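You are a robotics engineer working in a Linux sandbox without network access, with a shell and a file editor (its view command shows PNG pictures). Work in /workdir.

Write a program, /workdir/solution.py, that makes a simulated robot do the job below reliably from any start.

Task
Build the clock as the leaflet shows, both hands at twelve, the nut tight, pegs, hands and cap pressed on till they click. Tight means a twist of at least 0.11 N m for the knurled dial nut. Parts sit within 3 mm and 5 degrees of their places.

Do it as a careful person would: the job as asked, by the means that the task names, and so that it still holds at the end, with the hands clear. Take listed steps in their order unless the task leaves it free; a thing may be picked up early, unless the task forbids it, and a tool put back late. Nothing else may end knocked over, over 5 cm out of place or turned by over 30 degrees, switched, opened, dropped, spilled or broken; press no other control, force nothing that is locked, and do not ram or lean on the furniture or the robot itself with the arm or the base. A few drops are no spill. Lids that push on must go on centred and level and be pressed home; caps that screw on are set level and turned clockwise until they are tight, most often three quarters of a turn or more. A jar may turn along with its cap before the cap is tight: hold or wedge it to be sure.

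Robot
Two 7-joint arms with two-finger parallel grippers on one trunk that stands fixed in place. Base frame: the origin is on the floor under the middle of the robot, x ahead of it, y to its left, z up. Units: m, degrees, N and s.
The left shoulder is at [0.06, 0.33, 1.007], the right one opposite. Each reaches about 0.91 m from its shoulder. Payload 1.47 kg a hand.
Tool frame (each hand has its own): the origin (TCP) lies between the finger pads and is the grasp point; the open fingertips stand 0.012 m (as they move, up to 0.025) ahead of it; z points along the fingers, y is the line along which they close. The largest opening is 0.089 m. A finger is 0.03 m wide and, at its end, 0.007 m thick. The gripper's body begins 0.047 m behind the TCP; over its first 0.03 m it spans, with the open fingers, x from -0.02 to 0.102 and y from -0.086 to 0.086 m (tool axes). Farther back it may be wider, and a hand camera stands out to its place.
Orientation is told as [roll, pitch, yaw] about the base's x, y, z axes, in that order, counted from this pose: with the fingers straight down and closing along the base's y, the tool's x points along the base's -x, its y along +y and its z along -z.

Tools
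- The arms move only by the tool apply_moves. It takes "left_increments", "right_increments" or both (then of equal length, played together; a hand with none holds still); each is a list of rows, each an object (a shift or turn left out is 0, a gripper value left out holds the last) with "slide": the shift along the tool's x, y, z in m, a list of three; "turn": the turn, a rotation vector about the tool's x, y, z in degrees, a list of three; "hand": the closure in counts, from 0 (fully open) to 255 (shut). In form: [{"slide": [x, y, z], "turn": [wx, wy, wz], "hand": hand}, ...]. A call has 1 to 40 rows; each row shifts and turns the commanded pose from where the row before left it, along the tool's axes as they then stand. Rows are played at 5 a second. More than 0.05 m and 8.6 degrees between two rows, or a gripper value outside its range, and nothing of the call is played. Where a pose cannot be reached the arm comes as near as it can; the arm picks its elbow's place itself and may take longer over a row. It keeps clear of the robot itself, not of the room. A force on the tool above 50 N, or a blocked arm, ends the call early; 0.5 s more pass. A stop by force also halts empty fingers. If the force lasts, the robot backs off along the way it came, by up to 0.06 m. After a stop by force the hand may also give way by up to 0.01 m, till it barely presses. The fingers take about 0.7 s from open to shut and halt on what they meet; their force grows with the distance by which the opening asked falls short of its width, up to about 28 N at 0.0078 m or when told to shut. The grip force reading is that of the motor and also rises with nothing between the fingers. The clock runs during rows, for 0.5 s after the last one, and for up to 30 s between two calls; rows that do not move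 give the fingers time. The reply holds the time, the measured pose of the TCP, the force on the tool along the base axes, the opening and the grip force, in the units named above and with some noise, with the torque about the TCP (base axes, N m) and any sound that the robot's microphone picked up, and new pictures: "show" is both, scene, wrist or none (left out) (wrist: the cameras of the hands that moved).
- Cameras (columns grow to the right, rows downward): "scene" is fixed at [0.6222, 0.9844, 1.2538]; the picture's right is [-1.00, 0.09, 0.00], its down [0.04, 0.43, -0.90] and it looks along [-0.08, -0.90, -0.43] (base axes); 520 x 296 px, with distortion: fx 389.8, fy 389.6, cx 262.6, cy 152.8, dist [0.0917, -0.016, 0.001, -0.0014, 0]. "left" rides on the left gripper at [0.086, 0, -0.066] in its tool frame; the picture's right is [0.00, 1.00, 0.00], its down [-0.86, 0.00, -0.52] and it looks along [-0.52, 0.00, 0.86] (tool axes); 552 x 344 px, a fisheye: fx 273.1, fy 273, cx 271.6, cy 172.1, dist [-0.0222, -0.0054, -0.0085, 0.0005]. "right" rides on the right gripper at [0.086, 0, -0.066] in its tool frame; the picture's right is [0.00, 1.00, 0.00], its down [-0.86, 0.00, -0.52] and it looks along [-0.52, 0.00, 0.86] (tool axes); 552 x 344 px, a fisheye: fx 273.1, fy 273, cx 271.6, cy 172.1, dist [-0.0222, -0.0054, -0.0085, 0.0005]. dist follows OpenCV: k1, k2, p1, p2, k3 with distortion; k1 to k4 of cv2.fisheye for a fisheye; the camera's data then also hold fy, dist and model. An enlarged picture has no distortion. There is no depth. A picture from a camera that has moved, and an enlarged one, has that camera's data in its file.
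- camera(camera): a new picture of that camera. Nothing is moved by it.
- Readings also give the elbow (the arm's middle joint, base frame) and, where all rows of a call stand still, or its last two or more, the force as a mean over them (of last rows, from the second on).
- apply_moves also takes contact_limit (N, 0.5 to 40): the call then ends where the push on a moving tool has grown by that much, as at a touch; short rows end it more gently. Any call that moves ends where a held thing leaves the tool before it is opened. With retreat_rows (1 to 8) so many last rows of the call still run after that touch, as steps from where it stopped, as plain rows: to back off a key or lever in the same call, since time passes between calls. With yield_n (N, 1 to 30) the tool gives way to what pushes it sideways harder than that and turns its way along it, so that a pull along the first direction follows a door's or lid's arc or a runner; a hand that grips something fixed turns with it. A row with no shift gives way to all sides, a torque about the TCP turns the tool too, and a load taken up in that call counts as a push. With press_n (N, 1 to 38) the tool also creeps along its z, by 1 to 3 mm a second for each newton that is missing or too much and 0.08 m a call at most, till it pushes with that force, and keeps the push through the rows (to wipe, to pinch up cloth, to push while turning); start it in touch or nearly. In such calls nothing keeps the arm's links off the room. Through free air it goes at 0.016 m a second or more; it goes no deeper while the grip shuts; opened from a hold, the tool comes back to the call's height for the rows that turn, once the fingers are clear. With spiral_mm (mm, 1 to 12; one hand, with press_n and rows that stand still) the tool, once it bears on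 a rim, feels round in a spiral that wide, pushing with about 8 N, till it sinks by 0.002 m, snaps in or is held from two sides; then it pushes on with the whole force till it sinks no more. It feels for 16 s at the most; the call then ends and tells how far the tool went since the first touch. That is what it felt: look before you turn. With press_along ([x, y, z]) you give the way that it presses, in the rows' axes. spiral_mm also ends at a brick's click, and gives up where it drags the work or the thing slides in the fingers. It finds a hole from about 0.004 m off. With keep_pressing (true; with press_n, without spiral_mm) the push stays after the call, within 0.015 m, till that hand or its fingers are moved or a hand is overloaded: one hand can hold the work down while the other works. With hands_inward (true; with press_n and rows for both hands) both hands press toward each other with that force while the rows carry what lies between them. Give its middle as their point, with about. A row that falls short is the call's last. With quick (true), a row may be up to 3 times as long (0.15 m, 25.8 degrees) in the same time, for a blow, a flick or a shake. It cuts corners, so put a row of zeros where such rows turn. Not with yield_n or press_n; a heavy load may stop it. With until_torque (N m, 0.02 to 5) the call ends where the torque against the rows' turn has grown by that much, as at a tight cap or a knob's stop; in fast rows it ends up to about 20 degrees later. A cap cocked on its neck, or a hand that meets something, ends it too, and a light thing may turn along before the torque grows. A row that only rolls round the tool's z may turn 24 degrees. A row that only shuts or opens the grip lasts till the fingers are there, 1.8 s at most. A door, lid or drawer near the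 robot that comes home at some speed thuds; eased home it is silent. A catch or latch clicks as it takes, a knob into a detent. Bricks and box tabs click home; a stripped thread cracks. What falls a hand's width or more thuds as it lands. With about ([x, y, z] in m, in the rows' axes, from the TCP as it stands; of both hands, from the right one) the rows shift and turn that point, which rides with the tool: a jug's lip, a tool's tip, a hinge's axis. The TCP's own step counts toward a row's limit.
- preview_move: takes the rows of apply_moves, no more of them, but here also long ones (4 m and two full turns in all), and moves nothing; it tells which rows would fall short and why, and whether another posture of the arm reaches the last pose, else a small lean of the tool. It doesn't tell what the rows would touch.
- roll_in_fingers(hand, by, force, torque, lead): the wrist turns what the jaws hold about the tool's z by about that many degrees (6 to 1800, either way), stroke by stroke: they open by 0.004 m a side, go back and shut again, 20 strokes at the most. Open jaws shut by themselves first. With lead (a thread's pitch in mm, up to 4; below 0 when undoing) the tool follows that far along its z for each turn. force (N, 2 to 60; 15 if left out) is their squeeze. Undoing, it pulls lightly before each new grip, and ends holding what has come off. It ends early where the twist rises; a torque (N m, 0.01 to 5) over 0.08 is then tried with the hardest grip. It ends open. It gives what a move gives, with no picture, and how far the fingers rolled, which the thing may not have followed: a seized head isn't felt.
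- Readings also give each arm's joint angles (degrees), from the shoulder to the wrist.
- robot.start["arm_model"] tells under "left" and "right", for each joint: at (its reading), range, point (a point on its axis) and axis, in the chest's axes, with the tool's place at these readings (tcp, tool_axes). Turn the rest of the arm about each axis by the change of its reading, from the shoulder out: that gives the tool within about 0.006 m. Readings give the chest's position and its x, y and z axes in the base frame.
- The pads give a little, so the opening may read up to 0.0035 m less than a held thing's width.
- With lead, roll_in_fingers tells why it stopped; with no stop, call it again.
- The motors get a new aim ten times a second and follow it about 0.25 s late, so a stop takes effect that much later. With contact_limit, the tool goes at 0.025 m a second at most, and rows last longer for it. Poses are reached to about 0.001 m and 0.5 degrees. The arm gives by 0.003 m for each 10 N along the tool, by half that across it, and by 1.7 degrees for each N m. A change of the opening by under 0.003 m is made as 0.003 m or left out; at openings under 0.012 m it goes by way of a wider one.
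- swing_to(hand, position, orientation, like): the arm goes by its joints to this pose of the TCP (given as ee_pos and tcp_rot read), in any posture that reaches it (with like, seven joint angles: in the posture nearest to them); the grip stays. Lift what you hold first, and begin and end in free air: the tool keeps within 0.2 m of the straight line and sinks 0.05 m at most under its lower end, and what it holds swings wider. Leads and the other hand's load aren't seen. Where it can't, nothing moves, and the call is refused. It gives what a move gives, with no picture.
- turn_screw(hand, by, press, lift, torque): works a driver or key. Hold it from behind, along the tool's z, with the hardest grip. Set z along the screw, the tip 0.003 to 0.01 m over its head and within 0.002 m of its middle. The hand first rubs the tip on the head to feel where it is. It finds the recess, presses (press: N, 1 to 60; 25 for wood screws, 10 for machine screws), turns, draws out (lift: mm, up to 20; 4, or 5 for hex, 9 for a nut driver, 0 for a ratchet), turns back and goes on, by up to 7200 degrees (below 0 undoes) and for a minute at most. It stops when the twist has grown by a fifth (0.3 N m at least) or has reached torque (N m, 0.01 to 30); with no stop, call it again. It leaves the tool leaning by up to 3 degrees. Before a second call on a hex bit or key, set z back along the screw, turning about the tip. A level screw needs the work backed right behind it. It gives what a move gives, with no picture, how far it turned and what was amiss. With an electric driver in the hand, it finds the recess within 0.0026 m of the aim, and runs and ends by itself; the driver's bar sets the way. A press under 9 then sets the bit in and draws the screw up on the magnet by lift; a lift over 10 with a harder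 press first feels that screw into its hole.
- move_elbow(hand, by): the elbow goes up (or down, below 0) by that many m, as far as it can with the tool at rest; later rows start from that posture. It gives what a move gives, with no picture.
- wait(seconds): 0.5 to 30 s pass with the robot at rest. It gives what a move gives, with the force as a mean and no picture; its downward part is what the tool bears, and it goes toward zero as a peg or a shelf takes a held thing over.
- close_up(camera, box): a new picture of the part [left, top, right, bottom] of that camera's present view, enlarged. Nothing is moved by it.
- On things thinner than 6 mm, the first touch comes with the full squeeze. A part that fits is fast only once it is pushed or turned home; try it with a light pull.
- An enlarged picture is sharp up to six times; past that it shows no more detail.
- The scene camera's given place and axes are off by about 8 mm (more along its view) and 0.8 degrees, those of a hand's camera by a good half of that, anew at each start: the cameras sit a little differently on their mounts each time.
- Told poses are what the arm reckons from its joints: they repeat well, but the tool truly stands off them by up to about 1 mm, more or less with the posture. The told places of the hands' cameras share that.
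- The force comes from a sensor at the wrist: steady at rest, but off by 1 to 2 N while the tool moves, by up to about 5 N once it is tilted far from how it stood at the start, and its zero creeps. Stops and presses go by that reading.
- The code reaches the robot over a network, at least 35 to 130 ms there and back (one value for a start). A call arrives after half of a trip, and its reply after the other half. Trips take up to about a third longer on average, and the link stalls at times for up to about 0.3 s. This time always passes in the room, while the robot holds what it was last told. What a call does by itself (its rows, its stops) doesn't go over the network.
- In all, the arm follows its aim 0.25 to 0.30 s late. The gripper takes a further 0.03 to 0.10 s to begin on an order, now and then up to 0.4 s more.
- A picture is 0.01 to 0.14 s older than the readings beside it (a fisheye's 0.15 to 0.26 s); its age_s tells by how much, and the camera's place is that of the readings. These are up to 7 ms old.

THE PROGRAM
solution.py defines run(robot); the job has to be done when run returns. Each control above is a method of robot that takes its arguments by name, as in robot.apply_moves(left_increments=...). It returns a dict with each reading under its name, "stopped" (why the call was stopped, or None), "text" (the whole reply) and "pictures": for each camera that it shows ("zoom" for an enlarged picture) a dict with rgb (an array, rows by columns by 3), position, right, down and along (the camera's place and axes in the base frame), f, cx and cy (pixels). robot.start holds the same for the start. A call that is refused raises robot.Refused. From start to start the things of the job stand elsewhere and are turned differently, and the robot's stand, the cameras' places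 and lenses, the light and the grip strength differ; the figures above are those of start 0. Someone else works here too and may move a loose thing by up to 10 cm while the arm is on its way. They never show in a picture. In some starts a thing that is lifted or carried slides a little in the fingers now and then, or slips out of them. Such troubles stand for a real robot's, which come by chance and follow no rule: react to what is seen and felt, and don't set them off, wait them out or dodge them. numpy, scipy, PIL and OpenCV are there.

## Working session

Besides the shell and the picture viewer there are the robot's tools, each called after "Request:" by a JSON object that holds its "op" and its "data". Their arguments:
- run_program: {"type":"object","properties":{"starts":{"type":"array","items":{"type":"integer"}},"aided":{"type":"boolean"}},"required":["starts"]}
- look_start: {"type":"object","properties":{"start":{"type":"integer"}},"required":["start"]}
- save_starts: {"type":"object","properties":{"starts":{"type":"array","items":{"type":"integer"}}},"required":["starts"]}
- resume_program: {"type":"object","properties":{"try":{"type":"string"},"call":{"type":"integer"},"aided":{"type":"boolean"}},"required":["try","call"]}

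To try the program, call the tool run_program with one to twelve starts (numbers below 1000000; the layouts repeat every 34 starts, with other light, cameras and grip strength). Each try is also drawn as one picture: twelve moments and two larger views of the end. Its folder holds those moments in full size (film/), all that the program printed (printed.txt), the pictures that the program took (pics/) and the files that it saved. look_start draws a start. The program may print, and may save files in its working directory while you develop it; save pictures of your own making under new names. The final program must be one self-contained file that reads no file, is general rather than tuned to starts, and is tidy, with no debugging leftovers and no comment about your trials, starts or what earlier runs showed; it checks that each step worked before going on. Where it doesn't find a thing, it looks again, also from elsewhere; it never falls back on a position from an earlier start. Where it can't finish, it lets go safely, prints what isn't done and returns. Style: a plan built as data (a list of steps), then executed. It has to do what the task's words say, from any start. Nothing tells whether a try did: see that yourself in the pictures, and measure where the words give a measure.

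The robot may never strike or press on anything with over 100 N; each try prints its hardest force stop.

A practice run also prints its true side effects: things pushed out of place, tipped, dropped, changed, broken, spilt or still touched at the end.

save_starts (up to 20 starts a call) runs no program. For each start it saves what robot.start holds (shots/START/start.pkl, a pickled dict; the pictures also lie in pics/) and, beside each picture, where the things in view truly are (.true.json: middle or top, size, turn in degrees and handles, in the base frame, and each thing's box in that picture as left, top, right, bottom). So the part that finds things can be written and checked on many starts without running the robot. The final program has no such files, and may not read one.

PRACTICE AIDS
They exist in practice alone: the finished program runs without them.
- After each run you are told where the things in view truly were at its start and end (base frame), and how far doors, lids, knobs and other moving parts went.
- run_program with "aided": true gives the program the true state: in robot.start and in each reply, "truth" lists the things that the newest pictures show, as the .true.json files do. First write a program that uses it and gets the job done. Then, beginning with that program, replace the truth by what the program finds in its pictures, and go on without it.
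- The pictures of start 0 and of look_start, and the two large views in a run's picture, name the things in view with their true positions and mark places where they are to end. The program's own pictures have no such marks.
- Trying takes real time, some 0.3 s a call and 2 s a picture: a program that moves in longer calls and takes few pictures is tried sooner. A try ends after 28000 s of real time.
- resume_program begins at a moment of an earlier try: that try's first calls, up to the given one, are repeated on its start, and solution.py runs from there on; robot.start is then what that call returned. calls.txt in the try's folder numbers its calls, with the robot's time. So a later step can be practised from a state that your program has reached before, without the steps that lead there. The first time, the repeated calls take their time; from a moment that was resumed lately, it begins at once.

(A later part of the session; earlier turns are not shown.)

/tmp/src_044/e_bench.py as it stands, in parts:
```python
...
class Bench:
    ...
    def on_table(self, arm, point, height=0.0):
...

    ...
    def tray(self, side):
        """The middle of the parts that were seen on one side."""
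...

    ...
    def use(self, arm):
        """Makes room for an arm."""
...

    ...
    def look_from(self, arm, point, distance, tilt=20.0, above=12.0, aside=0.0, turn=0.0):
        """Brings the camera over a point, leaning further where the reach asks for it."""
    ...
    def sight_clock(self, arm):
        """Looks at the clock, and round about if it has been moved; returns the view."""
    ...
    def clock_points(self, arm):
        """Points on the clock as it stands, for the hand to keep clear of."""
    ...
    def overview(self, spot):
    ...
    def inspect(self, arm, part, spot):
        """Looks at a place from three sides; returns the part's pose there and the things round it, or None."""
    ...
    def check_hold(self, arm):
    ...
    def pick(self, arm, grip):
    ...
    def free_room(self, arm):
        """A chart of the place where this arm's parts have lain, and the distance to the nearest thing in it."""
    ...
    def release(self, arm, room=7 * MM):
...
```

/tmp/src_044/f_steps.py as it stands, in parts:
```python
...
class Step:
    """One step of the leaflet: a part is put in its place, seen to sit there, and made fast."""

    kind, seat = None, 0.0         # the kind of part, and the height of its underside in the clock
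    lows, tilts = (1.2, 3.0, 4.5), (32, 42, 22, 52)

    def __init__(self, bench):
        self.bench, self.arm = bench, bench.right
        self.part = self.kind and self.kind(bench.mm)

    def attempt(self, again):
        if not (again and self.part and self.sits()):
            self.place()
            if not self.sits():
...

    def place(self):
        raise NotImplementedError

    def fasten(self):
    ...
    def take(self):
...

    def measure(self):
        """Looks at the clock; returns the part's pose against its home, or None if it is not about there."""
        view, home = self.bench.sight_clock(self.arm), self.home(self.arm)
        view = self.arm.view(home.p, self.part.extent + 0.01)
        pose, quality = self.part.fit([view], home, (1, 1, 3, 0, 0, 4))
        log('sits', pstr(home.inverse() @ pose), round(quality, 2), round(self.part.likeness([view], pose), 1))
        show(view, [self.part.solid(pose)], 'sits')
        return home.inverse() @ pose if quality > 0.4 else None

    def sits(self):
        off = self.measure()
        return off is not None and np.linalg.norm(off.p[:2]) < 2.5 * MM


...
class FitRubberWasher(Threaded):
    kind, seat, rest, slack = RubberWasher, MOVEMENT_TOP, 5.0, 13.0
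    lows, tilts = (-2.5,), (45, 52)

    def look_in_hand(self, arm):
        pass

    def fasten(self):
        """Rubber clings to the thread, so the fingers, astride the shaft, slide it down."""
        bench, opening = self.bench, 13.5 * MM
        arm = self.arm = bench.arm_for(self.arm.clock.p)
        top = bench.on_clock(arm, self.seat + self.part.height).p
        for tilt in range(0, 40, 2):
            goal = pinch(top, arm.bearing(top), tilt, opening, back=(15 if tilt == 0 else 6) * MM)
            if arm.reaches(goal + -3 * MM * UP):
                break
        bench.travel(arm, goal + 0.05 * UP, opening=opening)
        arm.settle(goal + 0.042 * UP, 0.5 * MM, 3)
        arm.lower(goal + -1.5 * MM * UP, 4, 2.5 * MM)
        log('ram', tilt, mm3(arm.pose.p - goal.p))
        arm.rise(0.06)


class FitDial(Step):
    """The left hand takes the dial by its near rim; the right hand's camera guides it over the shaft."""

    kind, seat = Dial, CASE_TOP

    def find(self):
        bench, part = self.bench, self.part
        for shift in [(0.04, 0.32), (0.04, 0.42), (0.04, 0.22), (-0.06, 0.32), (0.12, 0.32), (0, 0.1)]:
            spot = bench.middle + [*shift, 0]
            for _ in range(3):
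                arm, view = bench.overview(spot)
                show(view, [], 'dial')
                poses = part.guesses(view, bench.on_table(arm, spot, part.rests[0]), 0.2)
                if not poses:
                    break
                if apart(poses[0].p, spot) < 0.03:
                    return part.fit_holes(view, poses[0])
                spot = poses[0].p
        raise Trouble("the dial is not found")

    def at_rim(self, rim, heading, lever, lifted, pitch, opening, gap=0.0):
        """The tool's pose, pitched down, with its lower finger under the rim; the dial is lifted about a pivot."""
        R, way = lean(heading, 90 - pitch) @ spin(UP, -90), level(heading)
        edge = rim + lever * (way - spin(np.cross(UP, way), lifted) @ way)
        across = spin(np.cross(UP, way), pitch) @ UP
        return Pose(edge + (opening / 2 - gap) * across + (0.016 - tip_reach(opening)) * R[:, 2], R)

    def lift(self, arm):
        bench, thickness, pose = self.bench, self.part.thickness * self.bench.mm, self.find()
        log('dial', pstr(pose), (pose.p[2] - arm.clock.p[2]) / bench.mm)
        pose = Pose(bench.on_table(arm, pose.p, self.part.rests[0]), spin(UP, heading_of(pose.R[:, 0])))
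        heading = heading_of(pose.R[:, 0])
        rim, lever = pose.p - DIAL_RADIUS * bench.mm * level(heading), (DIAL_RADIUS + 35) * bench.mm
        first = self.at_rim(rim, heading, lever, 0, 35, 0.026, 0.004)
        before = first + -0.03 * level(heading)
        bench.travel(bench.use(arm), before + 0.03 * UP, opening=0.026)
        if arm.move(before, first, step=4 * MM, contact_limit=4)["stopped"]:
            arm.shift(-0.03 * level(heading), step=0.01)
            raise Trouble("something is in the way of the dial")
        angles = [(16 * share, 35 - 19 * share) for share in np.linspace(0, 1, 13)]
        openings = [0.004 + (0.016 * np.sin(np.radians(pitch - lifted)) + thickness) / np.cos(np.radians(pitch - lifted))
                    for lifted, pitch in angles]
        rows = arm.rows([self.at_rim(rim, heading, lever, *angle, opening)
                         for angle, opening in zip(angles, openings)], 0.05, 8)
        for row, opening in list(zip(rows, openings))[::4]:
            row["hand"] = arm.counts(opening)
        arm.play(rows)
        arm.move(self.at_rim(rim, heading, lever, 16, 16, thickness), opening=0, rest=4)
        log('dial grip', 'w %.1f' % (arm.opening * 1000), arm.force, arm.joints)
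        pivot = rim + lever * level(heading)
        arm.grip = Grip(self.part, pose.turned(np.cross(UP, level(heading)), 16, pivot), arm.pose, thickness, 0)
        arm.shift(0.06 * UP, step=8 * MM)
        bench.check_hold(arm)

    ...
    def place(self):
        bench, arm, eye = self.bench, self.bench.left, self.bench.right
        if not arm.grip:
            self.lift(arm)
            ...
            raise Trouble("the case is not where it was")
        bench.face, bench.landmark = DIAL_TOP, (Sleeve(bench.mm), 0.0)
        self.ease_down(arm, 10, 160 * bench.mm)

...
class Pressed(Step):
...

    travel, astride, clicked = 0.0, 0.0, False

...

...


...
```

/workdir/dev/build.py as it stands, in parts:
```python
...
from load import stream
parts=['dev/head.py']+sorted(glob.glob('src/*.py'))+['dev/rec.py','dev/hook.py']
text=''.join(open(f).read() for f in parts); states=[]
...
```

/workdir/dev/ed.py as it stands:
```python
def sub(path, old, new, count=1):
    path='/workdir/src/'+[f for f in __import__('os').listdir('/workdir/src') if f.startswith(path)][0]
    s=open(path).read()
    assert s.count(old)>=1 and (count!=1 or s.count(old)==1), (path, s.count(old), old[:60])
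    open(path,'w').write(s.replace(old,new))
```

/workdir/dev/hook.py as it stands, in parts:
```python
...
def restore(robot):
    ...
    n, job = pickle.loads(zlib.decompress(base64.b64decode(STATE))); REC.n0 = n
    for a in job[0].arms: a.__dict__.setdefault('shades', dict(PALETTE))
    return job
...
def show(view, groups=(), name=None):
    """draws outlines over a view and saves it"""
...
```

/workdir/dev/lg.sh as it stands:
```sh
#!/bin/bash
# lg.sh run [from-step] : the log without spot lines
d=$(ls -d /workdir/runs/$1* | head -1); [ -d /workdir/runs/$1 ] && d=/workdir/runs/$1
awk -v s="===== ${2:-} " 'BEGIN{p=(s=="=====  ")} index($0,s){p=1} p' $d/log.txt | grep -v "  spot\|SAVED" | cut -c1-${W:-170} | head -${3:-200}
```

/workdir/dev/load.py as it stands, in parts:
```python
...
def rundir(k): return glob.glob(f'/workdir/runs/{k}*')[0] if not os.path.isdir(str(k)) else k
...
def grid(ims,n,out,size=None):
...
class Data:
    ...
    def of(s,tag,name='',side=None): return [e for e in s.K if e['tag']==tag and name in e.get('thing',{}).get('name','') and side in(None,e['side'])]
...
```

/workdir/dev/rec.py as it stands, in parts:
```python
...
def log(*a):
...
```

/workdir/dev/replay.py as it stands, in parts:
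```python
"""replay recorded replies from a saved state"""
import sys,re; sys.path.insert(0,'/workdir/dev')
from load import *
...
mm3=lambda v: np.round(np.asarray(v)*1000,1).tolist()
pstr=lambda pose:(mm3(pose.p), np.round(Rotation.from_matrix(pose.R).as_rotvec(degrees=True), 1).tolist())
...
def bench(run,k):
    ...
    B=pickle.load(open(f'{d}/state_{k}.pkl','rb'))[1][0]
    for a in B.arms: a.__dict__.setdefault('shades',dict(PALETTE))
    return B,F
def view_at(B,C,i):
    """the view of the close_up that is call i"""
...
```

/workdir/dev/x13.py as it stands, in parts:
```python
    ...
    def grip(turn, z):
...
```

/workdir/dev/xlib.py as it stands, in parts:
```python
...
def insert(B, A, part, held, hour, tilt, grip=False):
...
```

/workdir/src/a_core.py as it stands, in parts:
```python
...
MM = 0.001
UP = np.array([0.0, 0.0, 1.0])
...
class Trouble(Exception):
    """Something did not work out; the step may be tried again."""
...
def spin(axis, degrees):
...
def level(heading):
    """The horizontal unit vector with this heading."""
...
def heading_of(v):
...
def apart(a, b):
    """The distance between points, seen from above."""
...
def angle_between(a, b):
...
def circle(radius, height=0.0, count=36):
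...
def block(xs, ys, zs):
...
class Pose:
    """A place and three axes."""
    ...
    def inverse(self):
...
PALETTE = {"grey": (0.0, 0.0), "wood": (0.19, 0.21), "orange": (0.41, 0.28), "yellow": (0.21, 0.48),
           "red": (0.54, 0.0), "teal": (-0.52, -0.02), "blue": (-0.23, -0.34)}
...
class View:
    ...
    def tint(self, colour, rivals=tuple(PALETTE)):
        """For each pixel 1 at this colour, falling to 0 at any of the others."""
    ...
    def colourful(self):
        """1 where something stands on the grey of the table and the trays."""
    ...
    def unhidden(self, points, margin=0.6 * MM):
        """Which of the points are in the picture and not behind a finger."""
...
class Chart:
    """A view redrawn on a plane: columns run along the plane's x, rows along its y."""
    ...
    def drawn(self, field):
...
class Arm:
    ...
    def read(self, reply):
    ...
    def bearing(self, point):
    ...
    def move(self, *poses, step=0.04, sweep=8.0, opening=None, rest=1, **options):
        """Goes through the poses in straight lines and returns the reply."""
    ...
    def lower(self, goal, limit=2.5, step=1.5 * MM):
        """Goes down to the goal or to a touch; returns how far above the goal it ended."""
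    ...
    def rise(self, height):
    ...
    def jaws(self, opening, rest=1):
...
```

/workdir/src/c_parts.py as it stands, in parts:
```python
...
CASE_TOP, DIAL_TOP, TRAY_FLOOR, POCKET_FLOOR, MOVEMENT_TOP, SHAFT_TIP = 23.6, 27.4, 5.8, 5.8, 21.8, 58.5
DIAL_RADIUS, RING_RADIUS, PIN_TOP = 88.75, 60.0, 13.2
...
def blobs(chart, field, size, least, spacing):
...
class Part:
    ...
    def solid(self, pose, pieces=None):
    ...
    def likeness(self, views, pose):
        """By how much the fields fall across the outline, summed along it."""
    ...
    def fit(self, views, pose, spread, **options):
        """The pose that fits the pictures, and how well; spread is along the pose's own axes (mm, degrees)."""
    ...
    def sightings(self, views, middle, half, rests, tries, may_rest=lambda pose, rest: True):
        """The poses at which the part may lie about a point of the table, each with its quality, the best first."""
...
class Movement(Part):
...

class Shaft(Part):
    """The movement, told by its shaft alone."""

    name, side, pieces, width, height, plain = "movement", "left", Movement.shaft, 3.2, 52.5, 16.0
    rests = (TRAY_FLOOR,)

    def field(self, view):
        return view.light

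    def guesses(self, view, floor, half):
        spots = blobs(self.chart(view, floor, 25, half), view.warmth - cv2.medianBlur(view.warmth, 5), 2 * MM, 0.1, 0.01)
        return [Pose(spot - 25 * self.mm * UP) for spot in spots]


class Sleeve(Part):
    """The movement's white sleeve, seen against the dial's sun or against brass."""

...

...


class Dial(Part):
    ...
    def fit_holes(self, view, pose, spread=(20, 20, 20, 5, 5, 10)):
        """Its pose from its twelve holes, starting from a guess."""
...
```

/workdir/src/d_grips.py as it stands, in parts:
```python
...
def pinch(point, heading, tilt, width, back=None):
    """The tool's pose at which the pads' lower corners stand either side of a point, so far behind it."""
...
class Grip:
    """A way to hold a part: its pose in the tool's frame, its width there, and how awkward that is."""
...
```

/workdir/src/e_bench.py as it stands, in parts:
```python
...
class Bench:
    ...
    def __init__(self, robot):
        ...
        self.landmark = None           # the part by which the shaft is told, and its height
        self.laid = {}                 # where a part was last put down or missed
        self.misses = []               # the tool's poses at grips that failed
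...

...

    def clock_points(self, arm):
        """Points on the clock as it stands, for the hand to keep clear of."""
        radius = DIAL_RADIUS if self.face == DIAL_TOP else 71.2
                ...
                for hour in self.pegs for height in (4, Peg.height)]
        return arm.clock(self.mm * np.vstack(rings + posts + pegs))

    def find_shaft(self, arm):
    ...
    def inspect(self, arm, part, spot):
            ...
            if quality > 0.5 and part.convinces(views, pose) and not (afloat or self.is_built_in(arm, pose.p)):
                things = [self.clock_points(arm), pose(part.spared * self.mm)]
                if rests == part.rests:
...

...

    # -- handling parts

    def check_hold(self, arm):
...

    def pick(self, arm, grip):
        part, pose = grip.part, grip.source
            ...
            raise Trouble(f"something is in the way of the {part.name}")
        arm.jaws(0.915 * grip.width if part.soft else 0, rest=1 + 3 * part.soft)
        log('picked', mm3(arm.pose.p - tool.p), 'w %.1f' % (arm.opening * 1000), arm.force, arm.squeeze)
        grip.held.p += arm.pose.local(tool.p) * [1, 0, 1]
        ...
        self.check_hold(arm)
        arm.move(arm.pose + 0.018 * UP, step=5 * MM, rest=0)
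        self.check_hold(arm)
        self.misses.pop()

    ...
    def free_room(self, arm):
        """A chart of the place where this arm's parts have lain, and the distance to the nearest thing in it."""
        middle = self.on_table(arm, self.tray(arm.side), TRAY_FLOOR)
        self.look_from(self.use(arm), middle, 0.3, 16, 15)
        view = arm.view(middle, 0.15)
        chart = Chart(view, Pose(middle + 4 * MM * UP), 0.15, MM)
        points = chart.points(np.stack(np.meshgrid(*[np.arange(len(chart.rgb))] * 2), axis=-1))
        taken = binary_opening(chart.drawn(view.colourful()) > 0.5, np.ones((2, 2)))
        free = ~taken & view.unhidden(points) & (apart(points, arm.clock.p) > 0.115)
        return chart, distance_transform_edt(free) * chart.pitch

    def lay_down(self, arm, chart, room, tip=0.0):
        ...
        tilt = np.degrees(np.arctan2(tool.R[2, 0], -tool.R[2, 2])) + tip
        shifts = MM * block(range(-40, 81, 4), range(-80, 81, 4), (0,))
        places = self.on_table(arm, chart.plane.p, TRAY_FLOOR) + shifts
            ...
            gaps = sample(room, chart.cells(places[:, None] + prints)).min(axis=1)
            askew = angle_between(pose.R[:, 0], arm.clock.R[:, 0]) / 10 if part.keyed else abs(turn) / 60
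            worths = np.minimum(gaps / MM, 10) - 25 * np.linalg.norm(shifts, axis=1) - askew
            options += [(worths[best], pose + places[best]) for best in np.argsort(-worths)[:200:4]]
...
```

View /workdir/v/a.png

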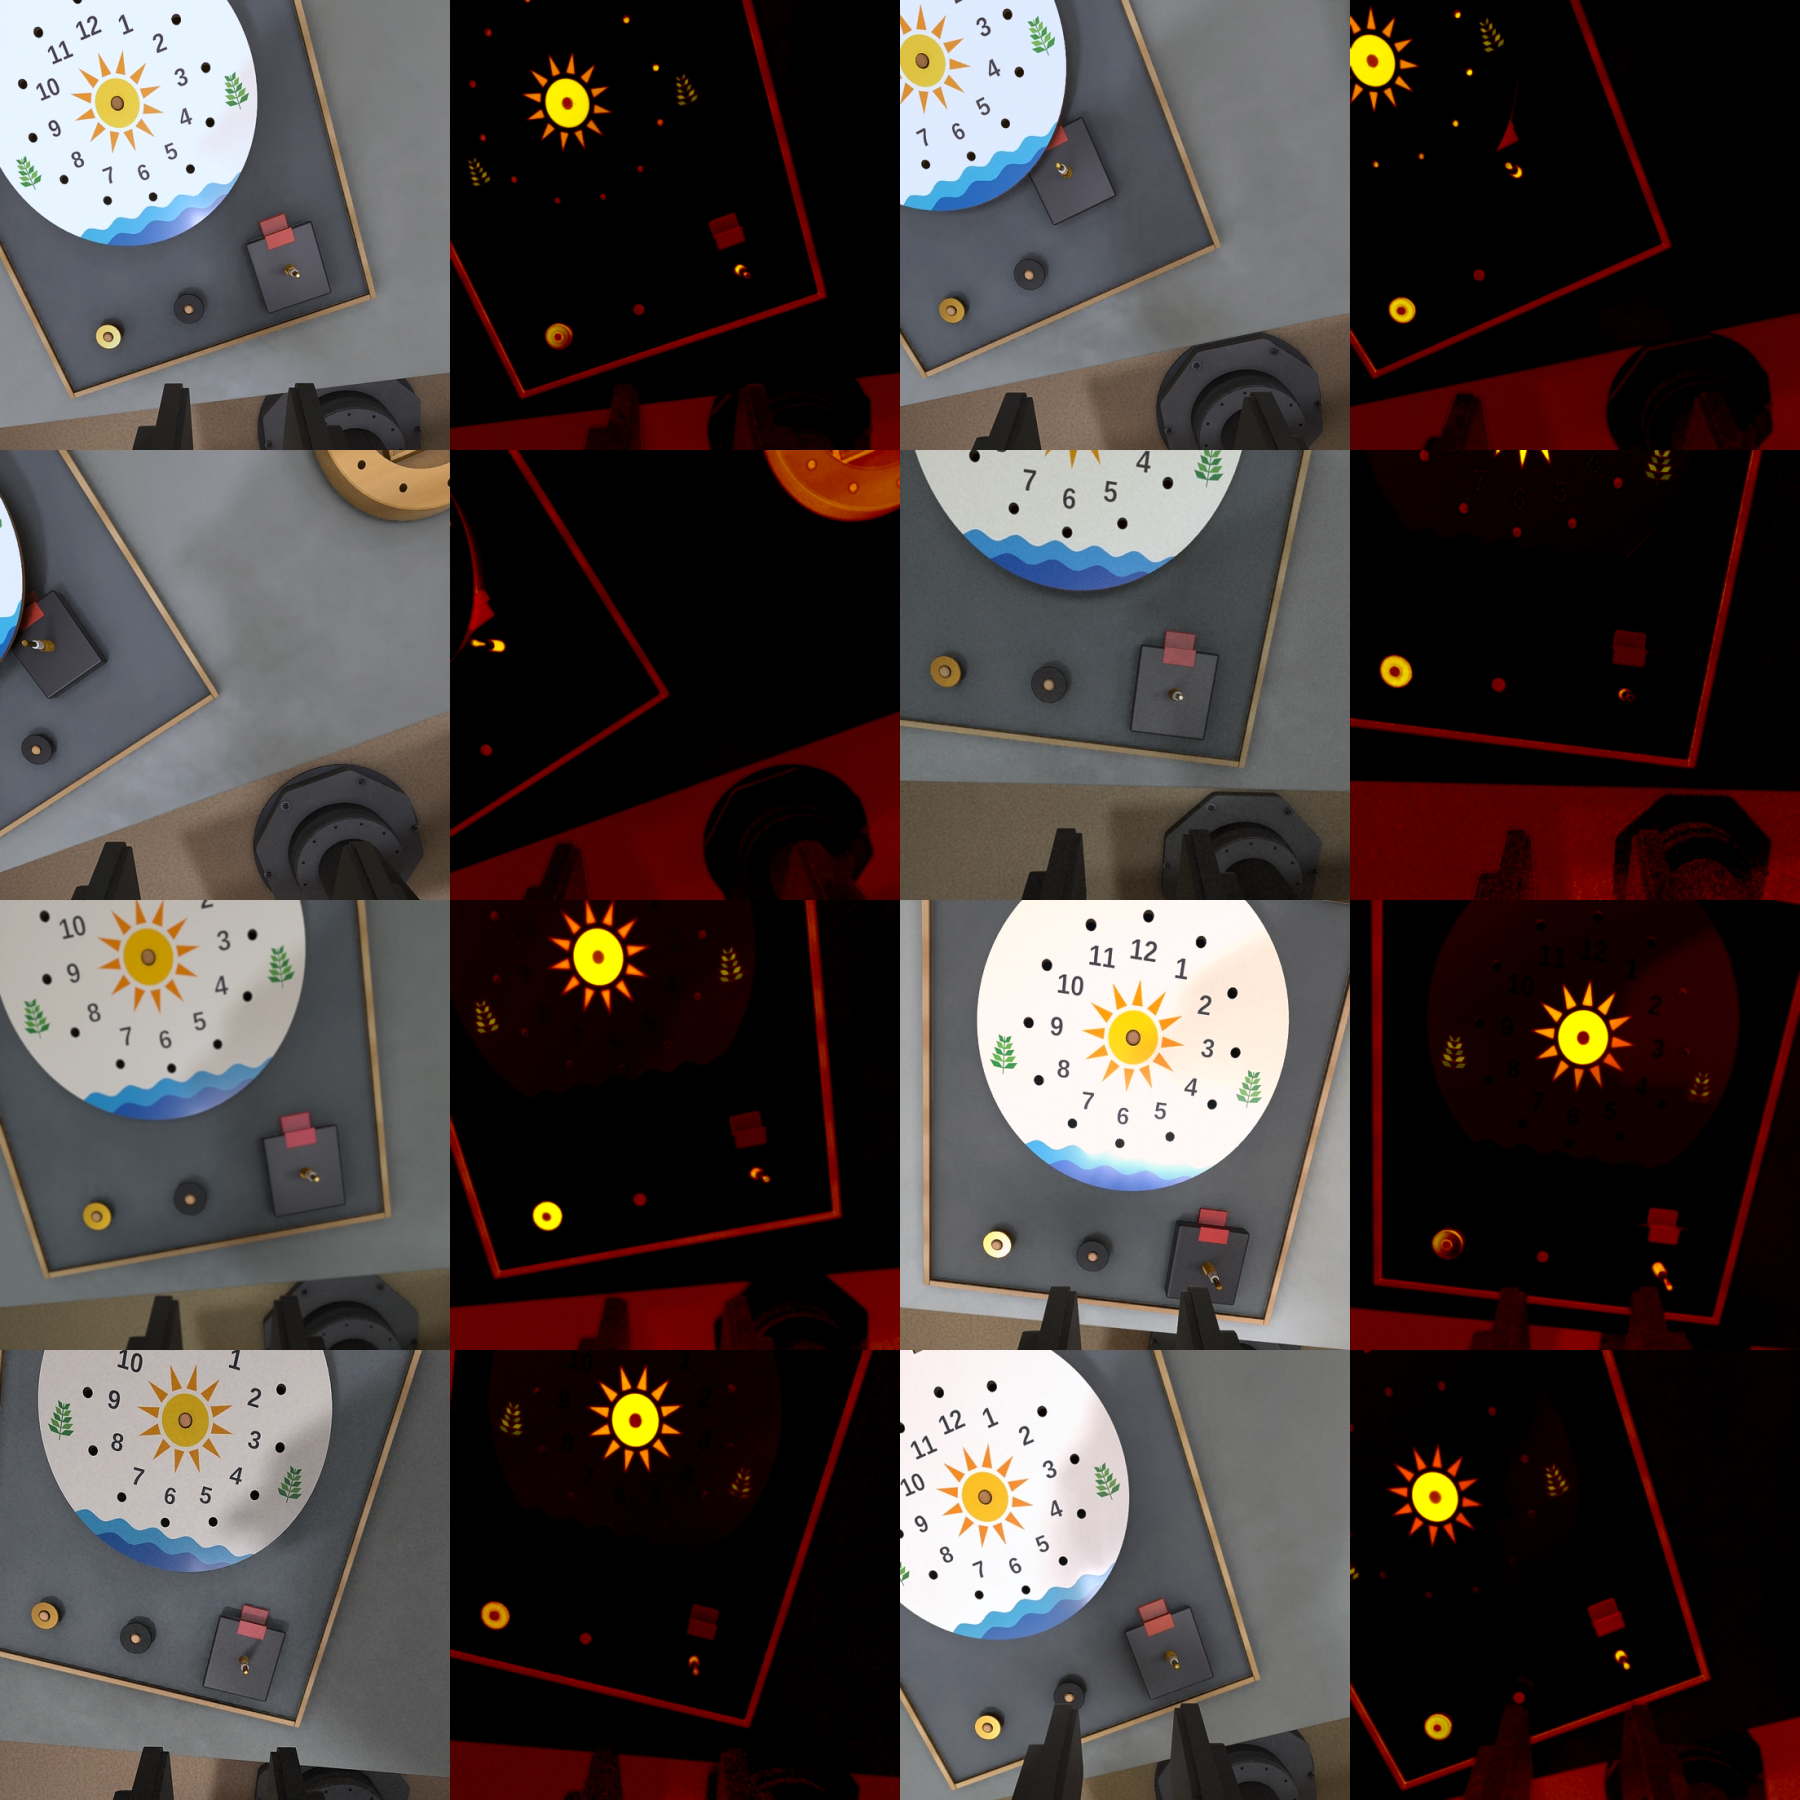

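```bash
cd /workdir && cat > /tmp/e2.py <<'E'
import sys; sys.path.insert(0,'/workdir/dev')
from ed import sub
s=open('/workdir/src/c_parts.py').read()
a=s.index('class Shaft(Part):'); b=s.index('class Sleeve(Part):')
s=s[:a]+'''class Shaft(Part):
    """The movement, told by the brass of its shaft alone."""

    name, pieces, rests = "movement", Movement.shaft[::2], (TRAY_FLOOR,)
    width, height, plain = 3.2, 52.5, 14.0

    def field(self, view):
        return view.tint("yellow", ("grey", "red"))

    def guesses(self, view, floor, half):
        return [Pose(floor + shift) for shift in MM * block(range(-8, 9, 2), range(-8, 9, 2), (0,))]


'''+s[b:]
open('/workdir/src/c_parts.py','w').write(s)

sub('e','''        self.laid = {}  ''','''        self.dial = None               # the dial's pose while it waits on its stand
        self.laid = {}  ''')
sub('e','''    def clock_points(self, arm):
        """Points on the clock as it stands, for the hand to keep clear of."""''','''    def obstacles(self, arm):
        """Points on the clock as it stands and on the waiting dial, for the hand to keep clear of."""''')
sub('e','''        return arm.clock(self.mm * np.vstack(rings + posts + pegs))
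''','''        waiting = [self.dial(self.mm * circle(DIAL_RADIUS, Dial.thickness, 180))] if self.dial else []
        return np.vstack([arm.clock(self.mm * np.vstack(rings + posts + pegs)), *waiting])
''')
sub('e','things = [self.clock_points(arm),','things = [self.obstacles(arm),')
sub('e','''    # -- handling parts
''','''    def find_dial(self):
        """Notes where the dial waits; returns the arm that looks at it."""
        part = Dial(self.mm)
        for shift in [(0.04, 0.32), (0.04, 0.42), (0.04, 0.22), (-0.06, 0.32), (0.12, 0.32), (0, 0.1)]:
            spot = self.middle + [*shift, 0]
            for _ in range(3):
                arm, view = self.overview(spot)
                show(view, [], 'dial')
                poses = part.guesses(view, self.on_table(arm, spot, part.rests[0]), 0.2)
                if not poses:
                    break
                if apart(poses[0].p, spot) < 0.03:
                    self.dial = part.fit_holes(view, poses[0])
                    log('dial', pstr(self.dial), (self.dial.p[2] - arm.clock.p[2]) / self.mm)
                    return arm
                spot = poses[0].p
        raise Trouble("the dial is not found")

    def beyond_dial(self, points):
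        """How far outside the waiting dial's rim some points lie."""
        return apart(points, self.dial.p) - DIAL_RADIUS * self.mm if self.dial else np.inf

    # -- handling parts
''')
sub('e','''    def pick(self, arm, grip):''','''    def pick(self, arm, grip, lift=0.018):''')
sub('e','''        arm.jaws(0.915 * grip.width if part.soft else 0, rest=1 + 3 * part.soft)
''','''        idle = arm.force
        arm.jaws(0.915 * grip.width if part.soft else 0, rest=1 + 3 * part.soft)
''')
sub('e','''        arm.move(arm.pose + 0.018 * UP, step=5 * MM, rest=0)
        self.check_hold(arm)
''','''        arm.shift(4 * MM * UP, step=2 * MM, rest=3)
        log('weight', np.round(idle - arm.force, 1))
        if idle[2] - arm.force[2] > 2.0:
            arm.shift(-3 * MM * UP, step=MM)
            self.release(arm)
            raise Trouble(f"the fingers hold more than the {part.name}")
        arm.shift((lift - 4 * MM) * UP, step=5 * MM, rest=0)
        self.check_hold(arm)
''')
sub('e','''        middle = self.on_table(arm, self.tray(arm.side), TRAY_FLOOR)
        self.look_from(self.use(arm), middle, 0.3, 16, 15)
        view = arm.view(middle, 0.15)
        chart = Chart(view, Pose(middle + 4 * MM * UP), 0.15, MM)
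        points = chart.points(np.stack(np.meshgrid(*[np.arange(len(chart.rgb))] * 2), axis=-1))
        taken = binary_opening(chart.drawn(view.colourful()) > 0.5, np.ones((2, 2)))
        free = ~taken & view.unhidden(points) & (apart(points, arm.clock.p) > 0.115)
        return chart, distance_transform_edt(free) * chart.pitch
''','''        middle = self.on_table(arm, self.tray(arm.side) + [0.04, 0, 0], TRAY_FLOOR)
        self.look_from(self.use(arm), middle, 0.3, 16, 15)
        view = arm.view(middle, 0.19)
        chart = Chart(view, Pose(middle + 4 * MM * UP), 0.19, MM)
        taken = binary_opening(chart.drawn(view.colourful()) > 0.5, np.ones((2, 2)))
        taken |= (apart(chart.grid, arm.clock.p) < 0.115) | (self.beyond_dial(chart.grid) < 0.015)
        return chart, distance_transform_edt(~taken & view.unhidden(chart.grid)) * chart.pitch
''')
sub('e','''        shifts = MM * block(range(-40, 81, 4), range(-80, 81, 4), (0,))''','''        shifts = MM * block(range(-50, 91, 5), range(-140, 141, 5), (0,))''')
sub('e','''            askew = angle_between(pose.R[:, 0], arm.clock.R[:, 0]) / 10 if part.keyed else abs(turn) / 60
''','''            askew = angle_between(pose.R[:, 0], arm.clock.R[:, 0]) / 10 if part.keyed else abs(turn) / 90
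            askew += lying * (angle_between(pose.R[:, 2], level(arm.bearing(chart.plane.p))) / 80) ** 4
''')

s=open('/workdir/src/f_steps.py').read()
a=s.index('    def find(self):\n        bench, part = self.bench, self.part'); b=s.index('    def at_rim(self')
open('/workdir/src/f_steps.py','w').write(s[:a]+s[b:])
sub('f','''        bench, thickness, pose = self.bench, self.part.thickness * self.bench.mm, self.find()
        log('dial', pstr(pose), (pose.p[2] - arm.clock.p[2]) / bench.mm)
        pose = Pose(bench.on_table(arm, pose.p, self.part.rests[0]), spin(UP, heading_of(pose.R[:, 0])))
        heading = heading_of(pose.R[:, 0])
''','''        bench, thickness = self.bench, self.part.thickness * self.bench.mm
        bench.find_dial()
        heading = heading_of(bench.dial.R[:, 0])
        pose = Pose(bench.on_table(arm, bench.dial.p, self.part.rests[0]), spin(UP, heading))
''')
sub('f','''bench.face, bench.landmark = DIAL_TOP, (Sleeve(bench.mm), 0.0)''','''bench.face, bench.landmark, bench.dial = DIAL_TOP, (Sleeve(bench.mm), 0.0), None''')
sub('f','''    def place(self):
        bench, arm = self.bench, self.take()
        bench.travel(arm, arm.grip.tool(self.home(arm))''','''    def draw_out(self, arm, shaft, pose):
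        """Draws the movement by its shaft from under the dial to the nearest free place."""
        bench, width = self.bench, shaft.width * shaft.mm
        chart, room = bench.free_room(arm)
        worth = (np.minimum(room, 0.034) + np.minimum(bench.beyond_dial(chart.grid), 0.062)
                 - 0.1 * apart(chart.grid, pose.p))
        way = (chart.grid.reshape(-1, 3)[np.argmax(worth)] - pose.p) * [1, 1, 0]
        log('draw out', mm3(way))
        tool = pinch(pose.p + 41 * shaft.mm * UP, arm.bearing(pose.p), 30, width)
        bench.pick(arm, Grip(shaft, pose, tool, width, 10 * MM), 8 * MM)
        arm.shift(way, step=4 * MM, contact_limit=4)
        arm.lower(arm.pose + -0.016 * UP)
        bench.laid[shaft.name] = arm.pose(arm.grip.held.p)
        bench.release(arm)

    def uncover(self):
        """Sees to it that the movement does not lie under the rim of the waiting dial."""
        bench, shaft, arm = self.bench, Shaft(self.bench.mm), self.bench.find_dial()
        view = arm.view(bench.dial.p, 0.18)
        chart = Chart(view, Pose(bench.on_table(arm, bench.dial.p, 30)), 0.16, 0.5 * MM)
        for spot in blobs(chart, view.tint("yellow"), 1.5 * MM, 0.15, 0.015):
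            found = MM < bench.beyond_dial(spot) < 45 * bench.mm and bench.inspect(arm, shaft, spot)
            if found:
                return self.draw_out(arm, shaft, found[0])

    def place(self):
        if not self.bench.left.grip:
            self.uncover()
        bench, arm = self.bench, self.take()
        bench.travel(arm, arm.grip.tool(self.home(arm))''')
# perches
sub('f','''    kind, seat = None, 0.0         # the kind of part, and the height of its underside in the clock
''','''    kind, seat = None, 0.0         # the kind of part, and the height of its underside in the clock
    travel = 0.0                   # how much higher it may sit until it is made fast
''')
sub('f','''    def measure(self):
        """Looks at the clock; returns the part's pose against its home, or None if it is not about there."""
        view, home = self.bench.sight_clock(self.arm), self.home(self.arm)
        view = self.arm.view(home.p, self.part.extent + 0.01)
        pose, quality = self.part.fit([view], home, (1, 1, 3, 0, 0, 4))
        log('sits', pstr(home.inverse() @ pose), round(quality, 2), round(self.part.likeness([view], pose), 1))
        show(view, [self.part.solid(pose)], 'sits')
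        return home.inverse() @ pose if quality > 0.4 else None

    def sits(self):
        off = self.measure()
        return off is not None and np.linalg.norm(off.p[:2]) < 2.5 * MM
''','''    def is_seen(self, lifts):
        """Looks whether the part is in its place, or higher by one of the lifts."""
        self.bench.sight_clock(self.arm)
        home, part = self.home(self.arm), self.part
        view = self.arm.view(home.p, part.extent + 0.01)
        pose, quality = max((part.fit([view], home + lift * part.mm * UP, (1, 1, 3, 0, 0, 4)) for lift in lifts),
                            key=lambda fit: fit[1])
        log('sits', pstr(home.inverse() @ pose), round(quality, 2), round(part.likeness([view], pose), 1))
        show(view, [part.solid(pose)], 'sits')
        return quality > 0.4 and apart(pose.p, home.p) < 2.5 * MM

    def sits(self):
        return self.is_seen({0.0, self.travel / 2, self.travel})
''')
sub('f','''    kind, seat, rest, slack = RubberWasher, MOVEMENT_TOP, 5.0, 13.0''','''    kind, seat, rest, slack, travel = RubberWasher, MOVEMENT_TOP, 9.0, 9.0, 14.0''')
sub('f','''        arm.rise(0.06)


class FitDial''','''        arm.rise(0.06)
        if not self.is_seen([0.0]):
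            raise Trouble("the rubber washer is not down")


class FitDial''')
sub('f','''    travel, astride, clicked = 0.0, 0.0, False''','''    astride, clicked = 0.0, False''')
E
python /tmp/e2.py && cat > dev/q12.py <<'E'
"""shaft detection on inspect views"""
import sys; sys.path.insert(0,'/workdir/dev')
from replay import *
for s in (15,16,4,2,19,10,3,6,11,13,18):
    run='044_start%d'%s
    B,F=bench(run,3); C=F.C
    line=[l for l in open(rundir(run)+'/log.txt') if 'inspect movement' in l][0]; i=int(line[1:].split()[0])
    spot=np.array(eval(re.search(r'\((\[.*?\])',line).group(1)))/1000
    idx=[j for j in range(i+1) if C[j][0]=='close_up'][-4:]
    views=[]
    for j in idx: arm,v=view_at(B,C,j); views.append(v)
    chart = Chart(views[0], Pose(B.on_table(arm, spot, 30)), 0.04, 0.5 * MM)
    bl=blobs(chart, views[0].tint("yellow"), 1.5 * MM, 0.15, 0.015)
    part=Shaft(B.mm); views=views[1:]
    pose,q=part.sightings(views,B.on_table(arm,spot+[0.003,0.004,0]),0.025,part.rests,3)[0]
    print(s,mm3((bl-spot)[:,:2]),mm3(pose.p-spot),round(q,2),round(part.likeness(views,pose),1),'tilt %.1f'%angle_between(pose.R[:,2],UP))
E
python dev/q12.py
```

```text
15 [[1.5, 2.0]] [-0.6, -0.1, 0.7] 0.9 22.9 tilt 0.2
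16 [[1.5, 2.5]] [-0.6, 0.1, 0.2] 0.88 21.7 tilt 0.2
4 [[1.5, 3.0]] [-0.3, 0.0, -0.2] 0.87 19.0 tilt 0.3
2 [[2.0, 3.0]] [-0.6, -0.4, 0.6] 0.93 23.5 tilt 0.3
19 [[2.5, 1.0]] [-0.5, -0.3, 0.5] 0.91 19.4 tilt 0.4
10 [[3.0, 1.0]] [-0.2, 0.1, 0.3] 0.91 24.0 tilt 0.2
3 [[-0.5, 3.5]] [-0.5, 0.3, 0.2] 0.9 16.5 tilt 0.4
6 [[2.5, 2.0]] [-0.6, -0.1, 0.2] 0.89 21.0 tilt 0.2
11 [[2.0, 3.0]] [-0.3, 0.1, -0.4] 0.83 18.9 tilt 0.6
13 [[3.0, 1.0]] [-0.3, -0.0, -0.2] 0.82 19.4 tilt 0.3
18 [[-6.5, -10.0]] [-0.5, 0.2, 0.2] 0.9 21.6 tilt 0.5
```

```bash
cd /workdir && python - <<'E'
import sys; sys.path.insert(0,'/workdir/dev')
from ed import sub
sub('c','range(-8, 9, 2), range(-8, 9, 2)','range(-14, 15, 2), range(-14, 15, 2)')
sub('c','3.2, 52.5, 14.0','3.2, 52.5, 20.0')
sub('f','1.5 * MM, 0.15, 0.015)','1.5 * MM, 0.15, 0.008)')
for f in ('dev/hook.py','dev/replay.py'):
    s=open(f).read()
    s=s.replace("    for a in job[0].arms: a.__dict__.setdefault('shades', dict(PALETTE))","    job[0].__dict__.setdefault('dial', None)").replace("    for a in B.arms: a.__dict__.setdefault('shades',dict(PALETTE))","    B.__dict__.setdefault('dial', None)\n    for a in B.arms: a.__dict__.setdefault('shades',dict(PALETTE))")
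    open(f,'w').write(s)
E
LAST=6 TRIES=4 python dev/build.py 044_start15:3
```

```text
resume 044_start15 call 63 of 558
```

Request:
{"op": "resume_program", "data": {"try": "044_start15", "call": 63}}

```text
start 15: the program ran to its end; ended at 389 s after 229 calls; force stops 0; side effects: none; picture: runs/045_start15/film.png
truly, at the start (base frame, m): clock case middle [0.721, -0.071, 0.747], turned -92.0 degrees; clock movement middle [0.618, 0.189, 0.763], turned -80.0 degrees; printed clock dial middle [0.737, 0.284, 0.771], turned -80.0 degrees; rubber washer middle [0.594, 0.269, 0.746], turned -80.0 degrees; brass washer middle [0.582, 0.338, 0.746], turned -80.0 degrees; teal hour peg middle [0.561, -0.339, 0.743], turned -49.0 degrees; teal hour peg middle [0.57, -0.428, 0.743], turned 179.0 degrees; orange hour peg middle [0.628, -0.345, 0.75], turned -92.0 degrees; teal hour peg middle [0.557, -0.191, 0.738], turned 36.0 degrees; teal hour peg middle [0.599, -0.225, 0.743], turned 85.0 degrees; orange hour peg middle [0.652, -0.24, 0.743], turned 152.0 degrees; teal hour peg middle [0.629, -0.299, 0.75], turned -92.0 degrees; teal hour peg middle [0.617, -0.387, 0.743], turned -4.0 degrees; orange hour peg middle [0.677, -0.393, 0.75], turned -92.0 degrees; teal hour peg middle [0.68, -0.301, 0.75], turned -92.0 degrees; teal hour peg middle [0.678, -0.347, 0.75], turned -92.0 degrees
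truly, at the end (base frame, m): clock case middle [0.721, -0.071, 0.747], turned -92.0 degrees; clock movement middle [0.709, -0.071, 0.764], turned -92.0 degrees; printed clock dial middle [0.704, -0.071, 0.757], turned -92.0 degrees; rubber washer middle [0.703, -0.071, 0.754], turned -107.0 degrees; brass washer middle [0.582, 0.338, 0.746], turned -80.0 degrees; teal hour peg middle [0.561, -0.339, 0.743], turned -49.0 degrees; teal hour peg middle [0.57, -0.428, 0.743], turned 179.0 degrees; orange hour peg middle [0.628, -0.345, 0.75], turned -92.0 degrees; teal hour peg middle [0.557, -0.191, 0.738], turned 36.0 degrees; teal hour peg middle [0.599, -0.225, 0.743], turned 85.0 degrees; orange hour peg middle [0.652, -0.24, 0.743], turned 152.0 degrees; teal hour peg middle [0.629, -0.299, 0.75], turned -92.0 degrees; teal hour peg middle [0.617, -0.387, 0.743], turned -4.0 degrees; orange hour peg middle [0.677, -0.393, 0.75], turned -92.0 degrees; teal hour peg middle [0.68, -0.301, 0.75], turned -92.0 degrees; teal hour peg middle [0.678, -0.347, 0.75], turned -92.0 degrees
  trouble: the movement has moved
```

```bash
cd /workdir && W=140 dev/lg.sh 045 3 60
```

```text
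[0 74s] ===== 3 put the movement in the case cpu 0
[5 82s] twelve [0.32 0.44 2.02 0.62 0.34 0.18 0.06 0.07 0.13 0.19 0.17 0.16]
[8 84s] twelve [0.56 2.16 0.64 0.32 0.16 0.05 0.06 0.12 0.16 0.16 0.14 0.3 ]
[8 84s] dial ([736.4, 284.4, 771.2], [-0.0, -0.1, 9.7]) 40.29946580966923
[23 100s] inspect movement ([612.5, 188.3, 736.4], [0.0, -0.8, 9.7]) tilt 1 0.76 49.5
[26 105s] close [0.0, 0.0, 0.0] 0.0 w 51.7 cost 0.02 ([-11.9, 0.0, 32.6], [174.9, -0.0, 42.4])
[26 105s] TROUBLE the movement has moved
[36 120s] clock right [-0.2, 0.4, 0.0] -1.78
[37 120s] sits ([0.0, 0.0, 0.0], [0.0, 0.0, 0.0]) 0.0 0.2
[42 126s] twelve [0.19 0.17 0.15 0.3  0.43 2.03 0.63 0.35 0.18 0.06 0.07 0.1 ]
[45 128s] twelve [0.3  0.55 2.13 0.64 0.32 0.15 0.05 0.03 0.13 0.13 0.16 0.14]
[45 128s] dial ([736.3, 284.4, 771.1], [-0.1, -0.0, 9.7]) 40.22887579233059
[57 141s] inspect movement ([655.9, 219.4, 737.0], [-0.7, 0.2, -0.2]) tilt 1 0.86 21.5
[60 145s] draw out [-35.5, -28.8, 0.0]
[63 148s] close [0.3, -0.2, 0.0] 0.74 w 3.1 cost 0.00 ([-33.8, 0.0, 60.1], [-171.2, 15.7, -46.2])
[66 154s] picked [0.3, 0.5, 0.1] w 3.7 [ 0.   0.4 -0.2] 24.9
[67 156s] weight [-0.3  0.   0.3]
[84 178s] inspect movement ([620.9, 190.5, 736.0], [0.4, -0.8, 9.9]) tilt 1 0.79 50.0
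[87 183s] close [0.2, 0.2, 0.0] 0.7 w 51.7 cost 0.02 ([-11.9, 0.0, 32.6], [-174.7, -0.1, -42.2])
[92 191s] picked [-1.4, -0.8, -1.0] w 52.1 [-0.1  0.2  0. ] 28.1
[93 193s] weight [-0.3 -0.1  0.6]
[98 199s] clock left [0.2, -0.3, 0.0] -1.88
[99 199s] in hand [0.4, -0.2, -0.1] [-0.  -0.7  0.2] 0.68
[108 212s] feel [0.0, 0.0, 0.0] [-0.1, -0.3, 2.5] through 4.5
[114 219s] clock left [-0.5, -0.2, 0.0] -1.88
[115 219s] sits ([-0.1, -0.5, 2.8], [0.0, 0.0, -0.1]) 0.85 57.9
[115 219s] ===== 4 put the rubber washer on the shaft cpu 7
[135 244s] inspect rubber washer ([593.4, 269.4, 744.8], [-0.1, 0.5, -0.0]) tilt 0 0.9 13.4
[138 248s] close [0.1, 0.1, 0.0] 0.98 w 23.5 cost 0.00 ([-13.2, 0.0, 23.3], [-163.6, 9.3, -68.6])
[143 256s] picked [-0.2, -0.6, -0.2] w 22.9 [ 0.2 -0.2 -0.5] 3.1
[144 258s] weight [-0.1 -0.2 -0.1]
[149 264s] shaft [0.5, -0.5, 0.0] 0.67
[155 275s] feel [0.0, 0.0, 0.0] [-1.1, 0.7, -0.3] through 8.8
[161 282s] clock left [0.2, 0.2, 0.0] -1.89
[162 282s] sits ([-0.5, -0.4, 0.4], [0.0, -0.0, -0.0]) 1.0 27.0
[168 297s] ram 0 [0.2, 0.8, -1.1]
[173 305s] clock right [-0.3, -0.1, 0.0] -1.84
[174 305s] sits ([-0.7, -0.7, 0.3], [0.0, -0.0, 0.1]) 1.0 23.4
[174 305s] ===== 5 put the dial on cpu 9
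[179 311s] twelve [0.44 2.02 0.63 0.34 0.18 0.06 0.07 0.13 0.17 0.17 0.16 0.32]
[182 314s] twelve [0.55 2.19 0.64 0.32 0.16 0.05 0.06 0.12 0.16 0.16 0.14 0.3 ]
[182 314s] dial ([736.3, 284.4, 771.1], [-0.0, -0.1, 9.7]) 40.19977825757459
[187 328s] dial grip w 3.7 [ 0.6 -0.2  0.2] [ 16.6  52.7   0.7 126.2  26.8 -73.4  88.8]
[192 336s] clock right [0.3, 0.2, 0.0] -1.82
[196 342s] clock right [-0.4, -0.9, 0.0] -1.81
[197 347s] dial over [ 47.9  68.8   9.9  85.2  54.3 -71.   63. ]
[198 347s] watch ([2.9, 0.8, -0.7], [0.0, 0.7, 0.5])
[203 351s] watch ([-0.1, -0.1, 0.2], [0.0, 0.1, -0.1])
[213 364s] feel [0.0, 0.0, 0.0] [-0.2, 0.8, 0.3] through 2.0
[214 364s] watch ([-0.3, 0.2, 0.0], [-0.0, -0.0, -0.0])
[218 370s] feel [0.0, 0.0, 0.0] [-0.2, 0.1, 0.9] through 2.0
[219 370s] hanger 0.60
[229 388s] clock right [0.7, 0.1, 0.0] -1.69
[229 388s] sits ([0.0, 0.0, 0.4], [0.0, 0.2, 0.0])
```

```bash
cd /workdir && rm -rf /tmp/src_046; cp -r src /tmp/src_046 && TRIES=5 python dev/build.py
```

```text
(no output)
```

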